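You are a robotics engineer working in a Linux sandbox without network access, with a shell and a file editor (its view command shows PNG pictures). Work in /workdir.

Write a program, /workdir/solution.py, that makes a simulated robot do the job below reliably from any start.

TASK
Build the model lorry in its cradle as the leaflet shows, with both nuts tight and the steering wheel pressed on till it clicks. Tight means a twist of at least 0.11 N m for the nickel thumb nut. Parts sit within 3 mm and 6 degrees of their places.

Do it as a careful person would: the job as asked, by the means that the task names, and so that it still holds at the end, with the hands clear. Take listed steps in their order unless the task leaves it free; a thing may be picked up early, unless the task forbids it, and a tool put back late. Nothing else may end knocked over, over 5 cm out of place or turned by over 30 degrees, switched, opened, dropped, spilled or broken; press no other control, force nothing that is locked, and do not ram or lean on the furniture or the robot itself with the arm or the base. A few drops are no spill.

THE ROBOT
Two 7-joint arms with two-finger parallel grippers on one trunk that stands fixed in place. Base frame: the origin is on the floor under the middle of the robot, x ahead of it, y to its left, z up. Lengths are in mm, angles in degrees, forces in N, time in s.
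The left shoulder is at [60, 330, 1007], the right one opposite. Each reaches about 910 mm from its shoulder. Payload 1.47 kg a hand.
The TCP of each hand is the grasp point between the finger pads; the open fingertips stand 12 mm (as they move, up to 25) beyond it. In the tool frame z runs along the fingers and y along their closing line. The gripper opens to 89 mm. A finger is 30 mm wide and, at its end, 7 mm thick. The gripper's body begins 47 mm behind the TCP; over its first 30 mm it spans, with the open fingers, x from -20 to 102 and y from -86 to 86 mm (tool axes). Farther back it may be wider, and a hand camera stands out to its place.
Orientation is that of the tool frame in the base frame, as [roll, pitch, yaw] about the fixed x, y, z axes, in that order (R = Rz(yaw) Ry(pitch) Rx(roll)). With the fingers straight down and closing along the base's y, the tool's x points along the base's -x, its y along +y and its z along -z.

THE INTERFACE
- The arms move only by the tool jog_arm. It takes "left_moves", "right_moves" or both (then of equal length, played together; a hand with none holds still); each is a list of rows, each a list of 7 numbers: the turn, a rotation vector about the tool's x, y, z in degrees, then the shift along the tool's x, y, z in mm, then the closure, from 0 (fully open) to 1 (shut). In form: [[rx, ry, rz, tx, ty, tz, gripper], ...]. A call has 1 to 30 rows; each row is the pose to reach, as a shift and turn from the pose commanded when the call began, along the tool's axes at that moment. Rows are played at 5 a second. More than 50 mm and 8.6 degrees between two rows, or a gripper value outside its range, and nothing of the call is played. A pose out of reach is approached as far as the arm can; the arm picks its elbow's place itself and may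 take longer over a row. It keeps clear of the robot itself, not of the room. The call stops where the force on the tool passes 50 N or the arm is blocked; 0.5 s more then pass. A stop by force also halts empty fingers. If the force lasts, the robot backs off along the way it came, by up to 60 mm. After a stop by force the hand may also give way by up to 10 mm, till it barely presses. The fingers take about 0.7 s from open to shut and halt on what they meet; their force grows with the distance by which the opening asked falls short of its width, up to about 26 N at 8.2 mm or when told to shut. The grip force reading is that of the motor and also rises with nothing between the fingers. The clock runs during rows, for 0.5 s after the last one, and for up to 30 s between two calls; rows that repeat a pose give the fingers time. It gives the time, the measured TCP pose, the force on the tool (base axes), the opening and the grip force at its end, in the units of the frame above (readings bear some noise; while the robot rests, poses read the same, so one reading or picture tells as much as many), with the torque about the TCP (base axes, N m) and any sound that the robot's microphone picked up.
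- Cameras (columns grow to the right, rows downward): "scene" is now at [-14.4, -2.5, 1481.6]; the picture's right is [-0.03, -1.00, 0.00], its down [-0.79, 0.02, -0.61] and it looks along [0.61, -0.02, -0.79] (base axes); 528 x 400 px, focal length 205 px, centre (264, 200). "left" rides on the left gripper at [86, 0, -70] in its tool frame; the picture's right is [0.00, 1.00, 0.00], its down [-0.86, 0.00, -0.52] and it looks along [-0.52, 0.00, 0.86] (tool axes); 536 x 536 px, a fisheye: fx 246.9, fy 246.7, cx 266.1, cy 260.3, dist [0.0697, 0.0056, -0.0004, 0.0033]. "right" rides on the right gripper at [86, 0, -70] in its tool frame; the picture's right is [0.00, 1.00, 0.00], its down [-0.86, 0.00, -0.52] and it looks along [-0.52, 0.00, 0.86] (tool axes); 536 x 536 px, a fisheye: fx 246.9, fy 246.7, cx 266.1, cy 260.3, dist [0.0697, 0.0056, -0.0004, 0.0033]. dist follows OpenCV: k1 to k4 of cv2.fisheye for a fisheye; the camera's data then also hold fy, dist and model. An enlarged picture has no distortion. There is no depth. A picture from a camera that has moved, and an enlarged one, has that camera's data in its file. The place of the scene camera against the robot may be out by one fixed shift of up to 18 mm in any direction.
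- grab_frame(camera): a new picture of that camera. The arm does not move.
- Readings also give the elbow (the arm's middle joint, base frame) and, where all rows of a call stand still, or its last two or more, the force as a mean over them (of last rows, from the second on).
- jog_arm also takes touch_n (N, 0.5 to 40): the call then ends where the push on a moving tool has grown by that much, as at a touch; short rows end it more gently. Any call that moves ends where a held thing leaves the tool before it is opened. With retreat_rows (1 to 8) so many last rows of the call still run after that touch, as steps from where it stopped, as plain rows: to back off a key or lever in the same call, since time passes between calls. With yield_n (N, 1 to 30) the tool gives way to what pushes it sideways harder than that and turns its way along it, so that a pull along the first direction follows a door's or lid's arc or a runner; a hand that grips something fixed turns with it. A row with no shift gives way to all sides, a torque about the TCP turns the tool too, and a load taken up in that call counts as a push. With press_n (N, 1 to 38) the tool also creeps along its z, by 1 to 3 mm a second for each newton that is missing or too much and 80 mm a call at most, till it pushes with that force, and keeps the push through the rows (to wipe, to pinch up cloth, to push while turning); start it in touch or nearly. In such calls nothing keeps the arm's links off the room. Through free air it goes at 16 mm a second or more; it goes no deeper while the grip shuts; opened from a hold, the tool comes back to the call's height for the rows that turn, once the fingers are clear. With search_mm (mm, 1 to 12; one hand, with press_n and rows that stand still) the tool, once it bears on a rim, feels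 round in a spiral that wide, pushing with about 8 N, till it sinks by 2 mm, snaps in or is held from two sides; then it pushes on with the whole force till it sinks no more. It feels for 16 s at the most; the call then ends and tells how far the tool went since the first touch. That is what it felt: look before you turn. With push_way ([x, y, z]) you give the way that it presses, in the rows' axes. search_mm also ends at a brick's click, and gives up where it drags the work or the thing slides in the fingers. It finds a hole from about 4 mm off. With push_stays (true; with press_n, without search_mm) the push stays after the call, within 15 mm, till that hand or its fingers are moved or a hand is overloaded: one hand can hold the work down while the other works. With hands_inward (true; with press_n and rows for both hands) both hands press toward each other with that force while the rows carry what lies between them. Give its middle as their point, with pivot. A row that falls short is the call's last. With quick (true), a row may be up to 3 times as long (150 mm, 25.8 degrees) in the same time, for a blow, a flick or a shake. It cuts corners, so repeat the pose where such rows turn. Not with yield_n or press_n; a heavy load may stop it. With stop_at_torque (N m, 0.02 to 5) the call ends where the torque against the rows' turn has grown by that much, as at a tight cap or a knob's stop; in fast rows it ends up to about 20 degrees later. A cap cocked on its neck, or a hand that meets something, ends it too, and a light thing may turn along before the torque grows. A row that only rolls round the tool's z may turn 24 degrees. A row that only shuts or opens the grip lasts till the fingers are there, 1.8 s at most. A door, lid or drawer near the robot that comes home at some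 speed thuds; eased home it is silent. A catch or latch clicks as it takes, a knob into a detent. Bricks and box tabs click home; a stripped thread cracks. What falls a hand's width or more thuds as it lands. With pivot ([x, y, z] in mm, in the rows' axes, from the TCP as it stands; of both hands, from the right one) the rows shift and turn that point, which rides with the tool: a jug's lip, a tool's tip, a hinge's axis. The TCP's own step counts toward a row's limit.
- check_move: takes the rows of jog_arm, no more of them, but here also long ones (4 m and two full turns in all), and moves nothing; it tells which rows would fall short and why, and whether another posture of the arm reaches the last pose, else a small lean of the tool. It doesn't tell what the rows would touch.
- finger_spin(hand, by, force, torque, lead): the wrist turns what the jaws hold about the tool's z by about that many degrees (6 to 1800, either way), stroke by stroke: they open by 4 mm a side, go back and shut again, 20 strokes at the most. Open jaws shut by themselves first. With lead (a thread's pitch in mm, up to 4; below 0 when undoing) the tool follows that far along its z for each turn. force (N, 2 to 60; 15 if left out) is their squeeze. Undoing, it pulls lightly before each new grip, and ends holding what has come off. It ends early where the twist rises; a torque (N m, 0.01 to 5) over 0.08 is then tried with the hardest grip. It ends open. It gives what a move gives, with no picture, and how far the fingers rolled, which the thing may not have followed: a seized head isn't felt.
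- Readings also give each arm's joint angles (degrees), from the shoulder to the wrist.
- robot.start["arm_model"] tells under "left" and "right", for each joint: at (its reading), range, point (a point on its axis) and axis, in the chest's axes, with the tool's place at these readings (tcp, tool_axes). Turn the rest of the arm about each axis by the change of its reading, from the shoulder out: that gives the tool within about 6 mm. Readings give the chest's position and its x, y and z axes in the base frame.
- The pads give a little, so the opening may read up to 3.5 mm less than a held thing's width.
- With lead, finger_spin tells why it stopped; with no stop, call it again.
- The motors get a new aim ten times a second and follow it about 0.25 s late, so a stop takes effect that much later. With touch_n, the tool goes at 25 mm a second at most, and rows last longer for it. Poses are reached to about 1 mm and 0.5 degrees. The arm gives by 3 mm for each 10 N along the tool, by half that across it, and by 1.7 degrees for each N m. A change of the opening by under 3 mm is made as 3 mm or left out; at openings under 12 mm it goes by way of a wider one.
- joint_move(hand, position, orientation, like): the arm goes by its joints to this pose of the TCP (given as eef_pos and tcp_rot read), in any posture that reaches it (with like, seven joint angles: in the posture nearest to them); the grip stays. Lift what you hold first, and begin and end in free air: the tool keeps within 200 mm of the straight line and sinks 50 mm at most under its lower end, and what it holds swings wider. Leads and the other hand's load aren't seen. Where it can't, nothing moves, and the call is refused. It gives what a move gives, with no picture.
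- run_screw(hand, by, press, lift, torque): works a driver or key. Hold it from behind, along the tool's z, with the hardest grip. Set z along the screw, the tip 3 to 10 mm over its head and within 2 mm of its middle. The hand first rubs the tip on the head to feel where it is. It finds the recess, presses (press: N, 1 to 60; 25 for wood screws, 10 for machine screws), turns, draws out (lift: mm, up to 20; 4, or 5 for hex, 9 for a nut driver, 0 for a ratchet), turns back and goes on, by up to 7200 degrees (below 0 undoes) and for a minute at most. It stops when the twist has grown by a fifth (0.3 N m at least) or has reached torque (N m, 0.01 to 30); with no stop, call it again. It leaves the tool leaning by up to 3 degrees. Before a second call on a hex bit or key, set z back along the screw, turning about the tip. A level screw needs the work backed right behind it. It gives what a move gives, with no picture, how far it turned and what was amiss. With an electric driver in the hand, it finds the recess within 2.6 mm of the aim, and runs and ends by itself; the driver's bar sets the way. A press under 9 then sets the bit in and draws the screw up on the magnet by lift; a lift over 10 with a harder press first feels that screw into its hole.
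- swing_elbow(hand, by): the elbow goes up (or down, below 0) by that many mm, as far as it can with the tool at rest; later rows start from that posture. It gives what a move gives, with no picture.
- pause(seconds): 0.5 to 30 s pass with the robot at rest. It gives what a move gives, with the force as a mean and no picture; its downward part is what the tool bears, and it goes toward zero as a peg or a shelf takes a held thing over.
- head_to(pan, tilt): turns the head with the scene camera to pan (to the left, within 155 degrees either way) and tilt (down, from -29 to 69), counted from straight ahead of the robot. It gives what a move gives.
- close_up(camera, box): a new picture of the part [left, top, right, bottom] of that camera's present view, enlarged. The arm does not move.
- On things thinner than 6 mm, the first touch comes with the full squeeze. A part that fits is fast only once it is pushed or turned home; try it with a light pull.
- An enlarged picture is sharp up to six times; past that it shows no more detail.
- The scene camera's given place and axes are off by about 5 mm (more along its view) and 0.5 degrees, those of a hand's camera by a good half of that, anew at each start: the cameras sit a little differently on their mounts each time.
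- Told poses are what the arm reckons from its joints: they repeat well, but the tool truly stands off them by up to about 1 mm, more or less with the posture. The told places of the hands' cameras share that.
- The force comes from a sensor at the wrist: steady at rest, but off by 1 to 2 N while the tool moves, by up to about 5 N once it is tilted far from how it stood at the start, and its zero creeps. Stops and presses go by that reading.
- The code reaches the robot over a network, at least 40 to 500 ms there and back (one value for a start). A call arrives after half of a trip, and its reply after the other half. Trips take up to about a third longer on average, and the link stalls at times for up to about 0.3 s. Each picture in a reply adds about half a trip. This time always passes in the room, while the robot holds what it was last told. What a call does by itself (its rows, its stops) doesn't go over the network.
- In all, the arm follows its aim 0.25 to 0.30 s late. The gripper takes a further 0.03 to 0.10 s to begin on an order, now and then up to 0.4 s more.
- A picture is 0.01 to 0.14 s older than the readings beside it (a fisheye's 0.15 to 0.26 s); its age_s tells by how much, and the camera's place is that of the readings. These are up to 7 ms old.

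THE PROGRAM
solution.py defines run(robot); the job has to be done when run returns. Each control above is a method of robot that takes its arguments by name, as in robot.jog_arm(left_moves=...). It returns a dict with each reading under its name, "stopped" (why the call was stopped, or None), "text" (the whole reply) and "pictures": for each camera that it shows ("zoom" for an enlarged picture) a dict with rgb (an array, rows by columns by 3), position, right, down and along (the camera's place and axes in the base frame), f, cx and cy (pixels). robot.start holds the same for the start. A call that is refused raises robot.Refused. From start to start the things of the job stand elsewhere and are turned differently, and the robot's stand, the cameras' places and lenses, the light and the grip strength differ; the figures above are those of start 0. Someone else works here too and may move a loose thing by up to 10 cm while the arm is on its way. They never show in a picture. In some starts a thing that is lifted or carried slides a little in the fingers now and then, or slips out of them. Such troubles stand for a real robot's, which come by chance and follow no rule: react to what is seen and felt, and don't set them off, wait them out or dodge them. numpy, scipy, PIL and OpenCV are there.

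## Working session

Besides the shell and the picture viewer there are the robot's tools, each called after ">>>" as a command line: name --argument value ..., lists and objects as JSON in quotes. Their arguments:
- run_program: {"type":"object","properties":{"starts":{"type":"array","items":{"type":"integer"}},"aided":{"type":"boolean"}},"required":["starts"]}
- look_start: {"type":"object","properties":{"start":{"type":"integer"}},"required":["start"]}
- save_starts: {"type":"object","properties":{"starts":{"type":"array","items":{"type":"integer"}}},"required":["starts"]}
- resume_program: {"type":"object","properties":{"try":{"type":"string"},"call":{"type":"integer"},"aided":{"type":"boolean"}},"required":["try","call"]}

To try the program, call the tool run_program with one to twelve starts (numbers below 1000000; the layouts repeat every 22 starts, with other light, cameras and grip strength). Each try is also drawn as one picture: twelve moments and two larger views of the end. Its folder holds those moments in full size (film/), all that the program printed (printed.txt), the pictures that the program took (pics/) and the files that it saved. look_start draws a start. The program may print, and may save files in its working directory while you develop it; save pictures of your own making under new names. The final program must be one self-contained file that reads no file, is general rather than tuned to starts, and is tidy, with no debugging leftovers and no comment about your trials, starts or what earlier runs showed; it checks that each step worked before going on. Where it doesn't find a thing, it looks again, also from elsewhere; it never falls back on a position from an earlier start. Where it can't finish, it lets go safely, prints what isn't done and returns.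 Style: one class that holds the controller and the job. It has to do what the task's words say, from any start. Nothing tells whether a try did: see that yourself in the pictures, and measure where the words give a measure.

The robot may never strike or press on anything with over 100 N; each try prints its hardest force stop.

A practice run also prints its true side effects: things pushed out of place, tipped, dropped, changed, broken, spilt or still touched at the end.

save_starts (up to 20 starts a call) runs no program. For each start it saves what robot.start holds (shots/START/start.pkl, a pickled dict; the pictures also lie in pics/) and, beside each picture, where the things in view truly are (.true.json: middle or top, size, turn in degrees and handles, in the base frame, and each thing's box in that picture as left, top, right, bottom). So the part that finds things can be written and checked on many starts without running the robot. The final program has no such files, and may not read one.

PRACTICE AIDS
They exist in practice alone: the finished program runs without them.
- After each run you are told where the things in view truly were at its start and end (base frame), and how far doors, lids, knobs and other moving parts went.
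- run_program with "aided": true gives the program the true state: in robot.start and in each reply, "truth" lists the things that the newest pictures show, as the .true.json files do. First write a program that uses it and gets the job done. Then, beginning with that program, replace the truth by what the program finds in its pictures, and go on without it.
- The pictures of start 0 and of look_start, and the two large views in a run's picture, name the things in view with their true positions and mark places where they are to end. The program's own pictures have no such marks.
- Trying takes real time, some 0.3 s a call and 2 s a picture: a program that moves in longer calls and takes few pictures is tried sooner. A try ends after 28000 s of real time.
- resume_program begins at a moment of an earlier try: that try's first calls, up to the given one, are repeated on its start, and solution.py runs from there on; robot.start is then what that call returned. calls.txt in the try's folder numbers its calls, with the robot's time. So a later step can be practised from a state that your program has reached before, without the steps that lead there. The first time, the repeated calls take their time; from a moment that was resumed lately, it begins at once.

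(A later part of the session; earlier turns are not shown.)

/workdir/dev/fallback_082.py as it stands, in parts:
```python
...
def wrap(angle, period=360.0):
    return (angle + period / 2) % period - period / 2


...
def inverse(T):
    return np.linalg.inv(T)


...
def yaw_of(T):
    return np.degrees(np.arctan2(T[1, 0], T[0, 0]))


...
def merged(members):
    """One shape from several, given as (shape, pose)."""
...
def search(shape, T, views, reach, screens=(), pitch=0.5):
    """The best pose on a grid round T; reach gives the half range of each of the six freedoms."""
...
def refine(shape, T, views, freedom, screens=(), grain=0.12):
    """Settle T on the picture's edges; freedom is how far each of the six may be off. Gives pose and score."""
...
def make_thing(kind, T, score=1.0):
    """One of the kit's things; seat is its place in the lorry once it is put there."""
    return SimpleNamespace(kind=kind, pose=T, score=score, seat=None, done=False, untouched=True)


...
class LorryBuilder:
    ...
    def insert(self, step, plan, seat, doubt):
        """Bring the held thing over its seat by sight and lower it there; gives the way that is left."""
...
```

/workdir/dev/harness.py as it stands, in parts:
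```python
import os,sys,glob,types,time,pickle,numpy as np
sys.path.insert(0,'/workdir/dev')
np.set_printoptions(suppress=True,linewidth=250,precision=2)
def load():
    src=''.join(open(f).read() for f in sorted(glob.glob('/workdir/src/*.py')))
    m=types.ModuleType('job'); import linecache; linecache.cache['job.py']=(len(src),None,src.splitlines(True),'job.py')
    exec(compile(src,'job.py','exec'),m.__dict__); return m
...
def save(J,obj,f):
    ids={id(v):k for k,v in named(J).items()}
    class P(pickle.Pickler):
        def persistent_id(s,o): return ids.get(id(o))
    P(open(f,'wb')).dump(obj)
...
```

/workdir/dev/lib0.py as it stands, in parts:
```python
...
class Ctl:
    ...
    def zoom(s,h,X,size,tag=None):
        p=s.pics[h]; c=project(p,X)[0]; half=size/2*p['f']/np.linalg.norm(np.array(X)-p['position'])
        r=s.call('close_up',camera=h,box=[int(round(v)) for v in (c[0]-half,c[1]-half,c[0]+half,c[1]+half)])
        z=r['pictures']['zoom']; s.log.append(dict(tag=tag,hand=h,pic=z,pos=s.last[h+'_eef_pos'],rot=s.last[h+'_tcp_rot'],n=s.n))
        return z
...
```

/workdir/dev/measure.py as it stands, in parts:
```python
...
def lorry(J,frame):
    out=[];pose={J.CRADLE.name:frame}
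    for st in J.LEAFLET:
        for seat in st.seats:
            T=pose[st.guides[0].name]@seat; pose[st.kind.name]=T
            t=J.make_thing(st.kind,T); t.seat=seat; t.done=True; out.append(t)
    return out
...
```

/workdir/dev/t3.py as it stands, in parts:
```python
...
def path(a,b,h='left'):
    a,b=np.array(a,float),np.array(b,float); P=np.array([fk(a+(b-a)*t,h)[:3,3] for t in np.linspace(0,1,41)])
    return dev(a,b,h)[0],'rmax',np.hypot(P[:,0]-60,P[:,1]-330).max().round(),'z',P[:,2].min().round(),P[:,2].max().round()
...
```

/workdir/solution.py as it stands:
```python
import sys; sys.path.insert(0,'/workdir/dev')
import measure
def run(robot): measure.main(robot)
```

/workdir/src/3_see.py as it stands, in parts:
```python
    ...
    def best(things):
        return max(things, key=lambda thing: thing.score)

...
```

```bash
cd /workdir; cp dev/fallback_082.py solution.py; cat > dev/measure_fit.py <<'E'
import sys,glob,pickle,numpy as np
sys.path.insert(0,'/workdir/dev')
import harness,measure
J=harness.load(); J.LOG=J.SHOW=lambda *a,**k:None
def fit(run):
    views,frame,truth=pickle.load(open(run+'/measure.pkl','rb'))
    things=measure.lorry(J,frame); cr=J.make_thing(J.CRADLE,frame); al=[cr]+things
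    scr=lambda t:[(o.kind.shape,o.pose) for o in al if o is not t]
    def repose(shape,screens,big):
        for v in views:
            T=frame
            if big: T,_=J.search(shape,T,[v],(7,7,6,0,0,2),screens,pitch=1.0)
            for g in (0.5,0.25,0.15)[0 if big else 1:]: T,s=J.refine(shape,T,[v],(3,3,3,1,1,1),screens,g)
            v.pose=frame@J.inverse(T)@v.pose; v.screens=[(s_,frame@J.inverse(T)@P) for s_,P in v.screens]
    whole=lambda:J.merged([(t.kind.shape,J.inverse(frame)@t.pose) for t in al])
    repose(whole(),[],True)
    for it in range(4):
        for t in al:
            T,_=J.refine(t.kind.shape,t.pose,views,(1.5,1.5,.01,.01,.01,1.5),scr(t),0.3)
            t.pose,t.score=J.refine(t.kind.shape,T,views,(1,1,.01,.01,.01,1),scr(t),0.15)
        repose(whole(),[],False)
    print(run)
    for t,n in zip(things,measure.lorry(J,cr.pose)):
        e=J.inverse(cr.pose)@t.pose-J.inverse(cr.pose)@n.pose
        print('  %-15s along %5.1f across %5.1f  off %.1f  turn %5.1f  score %.2f'%(t.kind.name,e[0,3],e[1,3],np.hypot(*e[:2,3]),J.wrap(J.yaw_of(t.pose)-J.yaw_of(n.pose)),t.score))
for run in sys.argv[1:]: fit(run)
E
ls -d runs/08[3-9]*; time python3 dev/measure_fit.py runs/08[3-5]_*
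```

```text
runs/083_start8009
runs/084_start7055
runs/085_start8007
runs/083_start8009
  wheel set       along  -0.8 across  -0.7  off 1.0  turn   0.0  score 0.33
  wheel set       along  -0.1 across   0.3  off 0.3  turn  -0.1  score 0.44
  wheel set       along  -0.1 across   0.4  off 0.4  turn  -0.2  score 0.41
  chassis         along  -0.9 across   0.1  off 0.9  turn  -1.5  score 0.47
  load bed        along   0.1 across   0.3  off 0.4  turn  -1.0  score 0.53
  nut             along   0.2 across   1.2  off 1.2  turn  -0.9  score 0.47
  nut             along   0.0 across   0.1  off 0.1  turn  -0.9  score 0.47
  end board       along   0.7 across   1.5  off 1.6  turn  -1.1  score 0.61
  end board       along  -0.2 across  -0.9  off 0.9  turn  -1.1  score 0.52
  side board      along  -0.4 across   0.2  off 0.5  turn  -1.0  score 0.60
  side board      along   1.1 across   0.4  off 1.2  turn  -0.9  score 0.56
  seat            along   2.3 across   0.1  off 2.3  turn  -1.6  score 0.52
  bonnet          along   0.1 across  -2.1  off 2.1  turn  -1.5  score 0.57
  radiator        along  -0.4 across  -2.6  off 2.6  turn  -2.2  score 0.59
  steering wheel  along   0.0 across  -1.3  off 1.3  turn  -1.1  score 0.00
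  cab             along   0.2 across  -1.2  off 1.2  turn  -1.5  score 0.47
  roof            along  -0.2 across  -0.5  off 0.6  turn  -1.6  score 0.51
runs/084_start7055
  wheel set       along  -0.3 across   0.3  off 0.4  turn   0.5  score 0.38
  wheel set       along  -0.0 across   0.1  off 0.1  turn  -0.2  score 0.38
  wheel set       along   0.3 across   0.2  off 0.4  turn  -0.8  score 0.44
  chassis         along  -1.0 across  -2.6  off 2.8  turn   1.0  score 0.44
  load bed        along  -0.6 across  -0.8  off 1.0  turn  -0.0  score 0.46
  nut             along  -0.1 across  -0.3  off 0.3  turn   0.2  score 0.52
  nut             along  -0.0 across  -0.3  off 0.3  turn   0.4  score 0.56
  end board       along  -0.1 across  -0.9  off 0.9  turn  -0.8  score 0.56
  end board       along  -0.3 across  -0.9  off 0.9  turn   0.1  score 0.61
  side board      along  -0.5 across  -0.3  off 0.6  turn  -0.3  score 0.44
  side board      along  -0.4 across  -0.9  off 1.0  turn  -0.3  score 0.53
  seat            along  -0.4 across  -0.8  off 0.9  turn  -0.3  score 0.53
  bonnet          along   0.3 across  -0.5  off 0.6  turn   0.1  score 0.58
  radiator        along  -0.4 across  -0.3  off 0.5  turn   0.2  score 0.55
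  steering wheel  along  -0.2 across  -0.3  off 0.4  turn   0.1  score 0.00
  cab             along   1.7 across  -0.8  off 1.9  turn   0.5  score 0.51
  roof            along   1.8 across  -0.5  off 1.9  turn   0.0  score 0.53
runs/085_start8007
  wheel set       along   0.7 across  -0.3  off 0.7  turn   0.5  score 0.50
  wheel set       along   0.7 across  -0.1  off 0.7  turn  -0.3  score 0.53
  wheel set       along   0.4 across   0.5  off 0.6  turn  -0.5  score 0.55
  chassis         along   0.3 across  -1.0  off 1.0  turn  -0.3  score 0.55
  load bed        along   1.0 across  -0.3  off 1.1  turn   0.0  score 0.66
  nut             along   0.9 across  -0.0  off 0.9  turn   0.0  score 0.62
  nut             along   0.7 across  -0.4  off 0.8  turn   0.1  score 0.63
  end board       along   1.2 across  -0.5  off 1.3  turn  -0.3  score 0.71
  end board       along   1.0 across   0.4  off 1.1  turn   0.1  score 0.65
  side board      along   0.9 across  -0.4  off 0.9  turn   0.1  score 0.60
  side board      along   1.6 across  -0.3  off 1.6  turn   0.4  score 0.68
  seat            along   0.6 across  -0.2  off 0.7  turn   0.4  score 0.63
  bonnet          along   1.2 across  -1.0  off 1.5  turn   0.0  score 0.64
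  radiator        along   0.4 across  -0.6  off 0.7  turn   0.1  score 0.66
  steering wheel  along   0.9 across  -0.4  off 1.0  turn  -0.1  score 0.00
  cab             along   0.7 across  -1.6  off 1.8  turn  -0.0  score 0.59
  roof            along   1.1 across  -1.3  off 1.7  turn   0.2  score 0.62
real	1m22.782s
user	1m47.025s
sys	0m0.664s
```

```bash
cd /workdir; cmp solution.py dev/fallback_082.py && cmp solution.py runs/082_start8010/solution.py && echo "solution.py is the file of run 082"; wc -l solution.py; grep -n "^import\|^from\|open(" solution.py; sed -n 519,597p src/7_job.py
```

```text
solution.py is the file of run 082
2474 solution.py
8:import itertools
9:from types import SimpleNamespace
11:import cv2
12:import numpy as np
13:from numpy.lib.stride_tricks import sliding_window_view
14:from scipy.ndimage import center_of_mass, gaussian_filter, maximum_filter
15:from scipy.optimize import least_squares
16:from scipy.spatial import ConvexHull, cKDTree
17:from scipy.spatial.transform import Rotation
    # ------------------------------------------------------------ fastening

    def press_on(self, step, wheel):
        """Press the steering wheel that stands on its column down with the fingertips till it clicks."""
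        hand = self.nearest_hand(wheel.pose[:3, 3])
        bearing = self.bearing(hand, wheel.pose[:3, 3])
        yaw = bearing + wrap(yaw_of(self.cradle.pose) + 90 - bearing, 180)

        def aim(height):
            return tool_pose(moved(self.seat_pose(step, wheel.seat), (0, 0, 9 + tip_of(7) + height)), yaw)

        self.travel(hand, aim(25), 7)
        self.look_at_lorry(step, [self.picture(hand, wheel.pose[:3, 3], 150)])
        self.follow(hand, [aim(9)], touch_n=3)
        touched, clicked = not self.follow(hand, [aim(-2)], step=1, touch_n=2), False
        LOG('touch', (self.tool(hand) - aim(0))[:3, 3])
        for force in (16, 24, 32):
            if touched and not clicked:
                self.play(hand, [self.tool(hand)] * 10, press_n=force)
                LOG('press', force, self.readings.get("heard"), (self.tool(hand) - aim(0))[:3, 3])
                clicked = "snap" in self.readings["heard"]
        self.follow(hand, [flat(z=20) @ self.tool(hand), aim(30)])
        self.set_jaws(hand, 30)
        if clicked:
            self.look_at_lorry(step, [self.picture(hand, wheel.pose[:3, 3], 150)])
        elif not (touched and self.seen_on_seat(step, wheel, wheel.seat, hand, -1)):
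            self.forget(wheel)
            raise Setback("the steering wheel does not click home")
        wheel.done = True

    def roll(self, hand, angle, opening, step=22.0, sink=0, **options):
        """Set the jaws, then turn the hand about its own axis; tells whether it went all the way."""
        self.opening[hand] = opening
        rows = [[0, 0, float(turn), 0, 0, sink * (turn != 0), 1 - opening / FULL_OPENING]
                for turn in np.linspace(0, angle, int(abs(angle) / step) + 2).tolist()]
        return not self.call("jog_arm", **{hand + "_moves": rows}, **options)["stopped"]

    def screw_down(self, step, nut):
        """Run a nut that stands on its stud down stroke by stroke, and turn it on till it resists a test twist."""
        hand = min(HANDS, key=lambda hand: stretch_of(self.shoulder[hand], tool_pose(nut.pose[:3, 3], 0)))

        def aim(height, yaw):
            return tool_pose(self.seat_pose(step, nut.seat)[:3, 3] + (tip_of(20) + height) * UP, yaw)

        def stroke(angle, height, **options):
            self.roll(hand, -140 - SENSE[hand] * self.joints(hand)[6], 25)
            self.follow(hand, [aim(floor + height, yaw_of(self.tool(hand)))])
            return self.roll(hand, angle, 0, **options)

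        yaw = self.bearing(hand, nut.pose[:3, 3]) + 130
        self.travel(hand, aim(27, yaw), 26)
        self.look_at_lorry(step, [self.picture(hand, nut.pose[:3, 3], 150)])
        self.follow(hand, [aim(22, yaw)])
        if not self.follow(hand, [aim(3, yaw)], step=3, touch_n=3):
            raise Setback("the fingers met something beside a nut")
        self.follow(hand, [aim(-2, yaw)], step=1, touch_n=2)
        floor, tight = (self.tool(hand) - aim(0, yaw))[2, 3], False
        LOG('floor', floor)
        self.follow(hand, [aim(floor + 2, yaw)])
        for _ in range(14):
            if not stroke(280, 2, sink=1, stop_at_torque=0.06):
                stroke(60, 1, step=3, stop_at_torque=FIRM_TWIST)
                tight = not stroke(45, 1, step=3, stop_at_torque=TEST_TWIST)
            if tight or self.width(hand) < 15:
                break
        self.set_jaws(hand, 25)
        self.follow(hand, [flat(z=25) @ self.tool(hand)])
        seen = self.seen_on_seat(step, nut, nut.seat, hand, 0 if tight else step.rest - 3)
        if tight and seen is not False:
            self.settle(step, nut, nut.seat)
            nut.done = True
        elif not tight and not seen:
            nut.seat = None
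            if seen is None:
                self.forget(nut)
            raise Setback("a nut does not take the thread")

    # ------------------------------------------------------------ the job
```

```bash
cd /workdir; cat > /tmp/nuts.py <<'E'
import sys,glob,os,json,numpy as np
sys.path.insert(0,'/tmp')
from cr import J,pic
from PIL import Image,ImageDraw
def sheet(prefix,D,out):
    S=Image.new('RGB',(400*4,400*3))
    for k,(s,t) in enumerate(D.items()):
        P=np.array([[float(x) for x in p.split(',')] for p in t.split()]); bed=np.r_[P[9,:2],800]
        run=glob.glob('/workdir/runs/%s_start%d'%(prefix,s))[0]
        fs=sorted(glob.glob(run+'/pics/*zoom.json'),key=lambda f:int(os.path.basename(f).split('_')[0]))
        a=np.radians(P[3,3]); d=np.array([np.cos(a),np.sin(a),0]); best=None
        for f in fs[int(len(fs)*.55):]:
            j=json.load(open(f)); R=np.array([j['right'],j['down'],j['along']])
            q=(np.array([bed-45*d,bed+45*d])-j['position'])@R.T; px=q[:,:2]/q[:,2:]*j['f']+(j['cx'],j['cy'])
            v=np.array(j['position'])-bed
            if (q[:,2]>50).all() and (px>10).all() and (px<526).all() and v[2]/np.linalg.norm(v)>.75: best=f
        im=Image.open(best[:-5]+'.png').convert('RGB').resize((400,400)); ImageDraw.Draw(im).text((5,5),'%d %s'%(s,os.path.basename(best)),fill='yellow')
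        S.paste(im,(k%4*400,k//4*400))
    S.save(out)
if __name__=='__main__':
    from v3 import D
    sheet('082',D,'/tmp/nuts082.png')
E
python3 /tmp/nuts.py
```

```text
(no output)
```

View /tmp/nuts082.png

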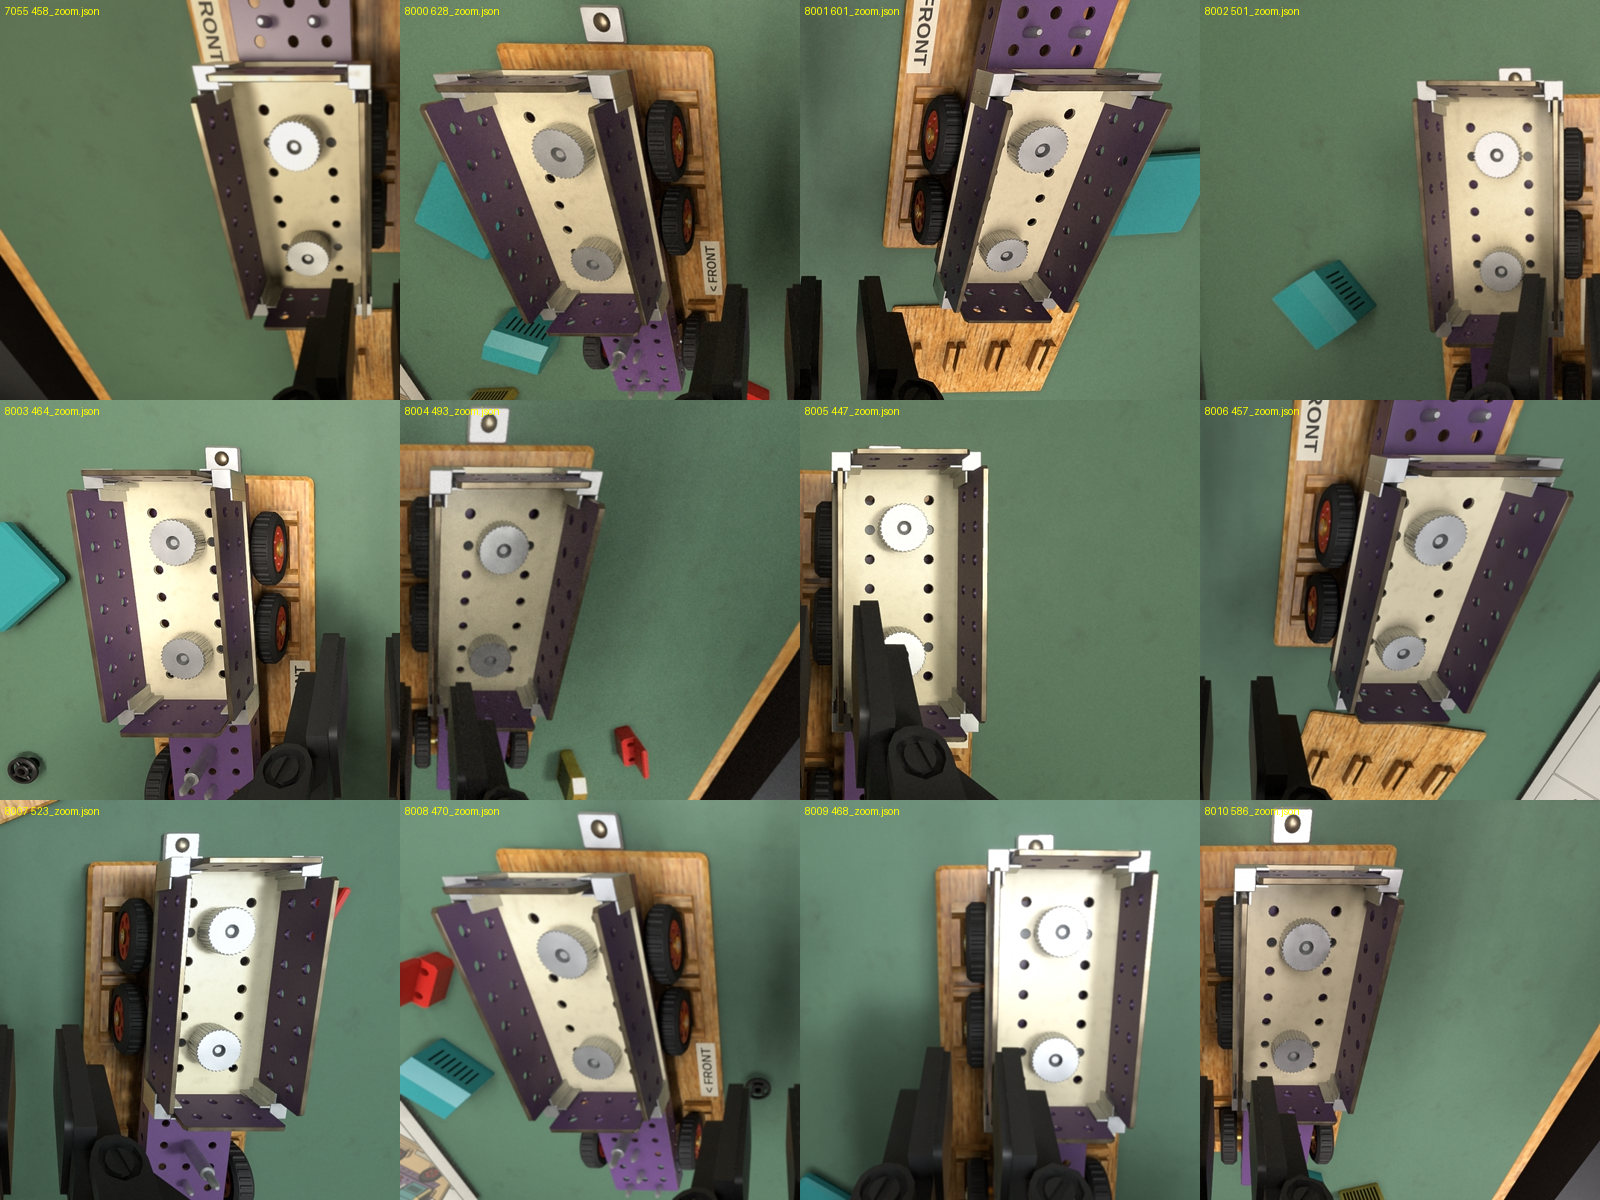

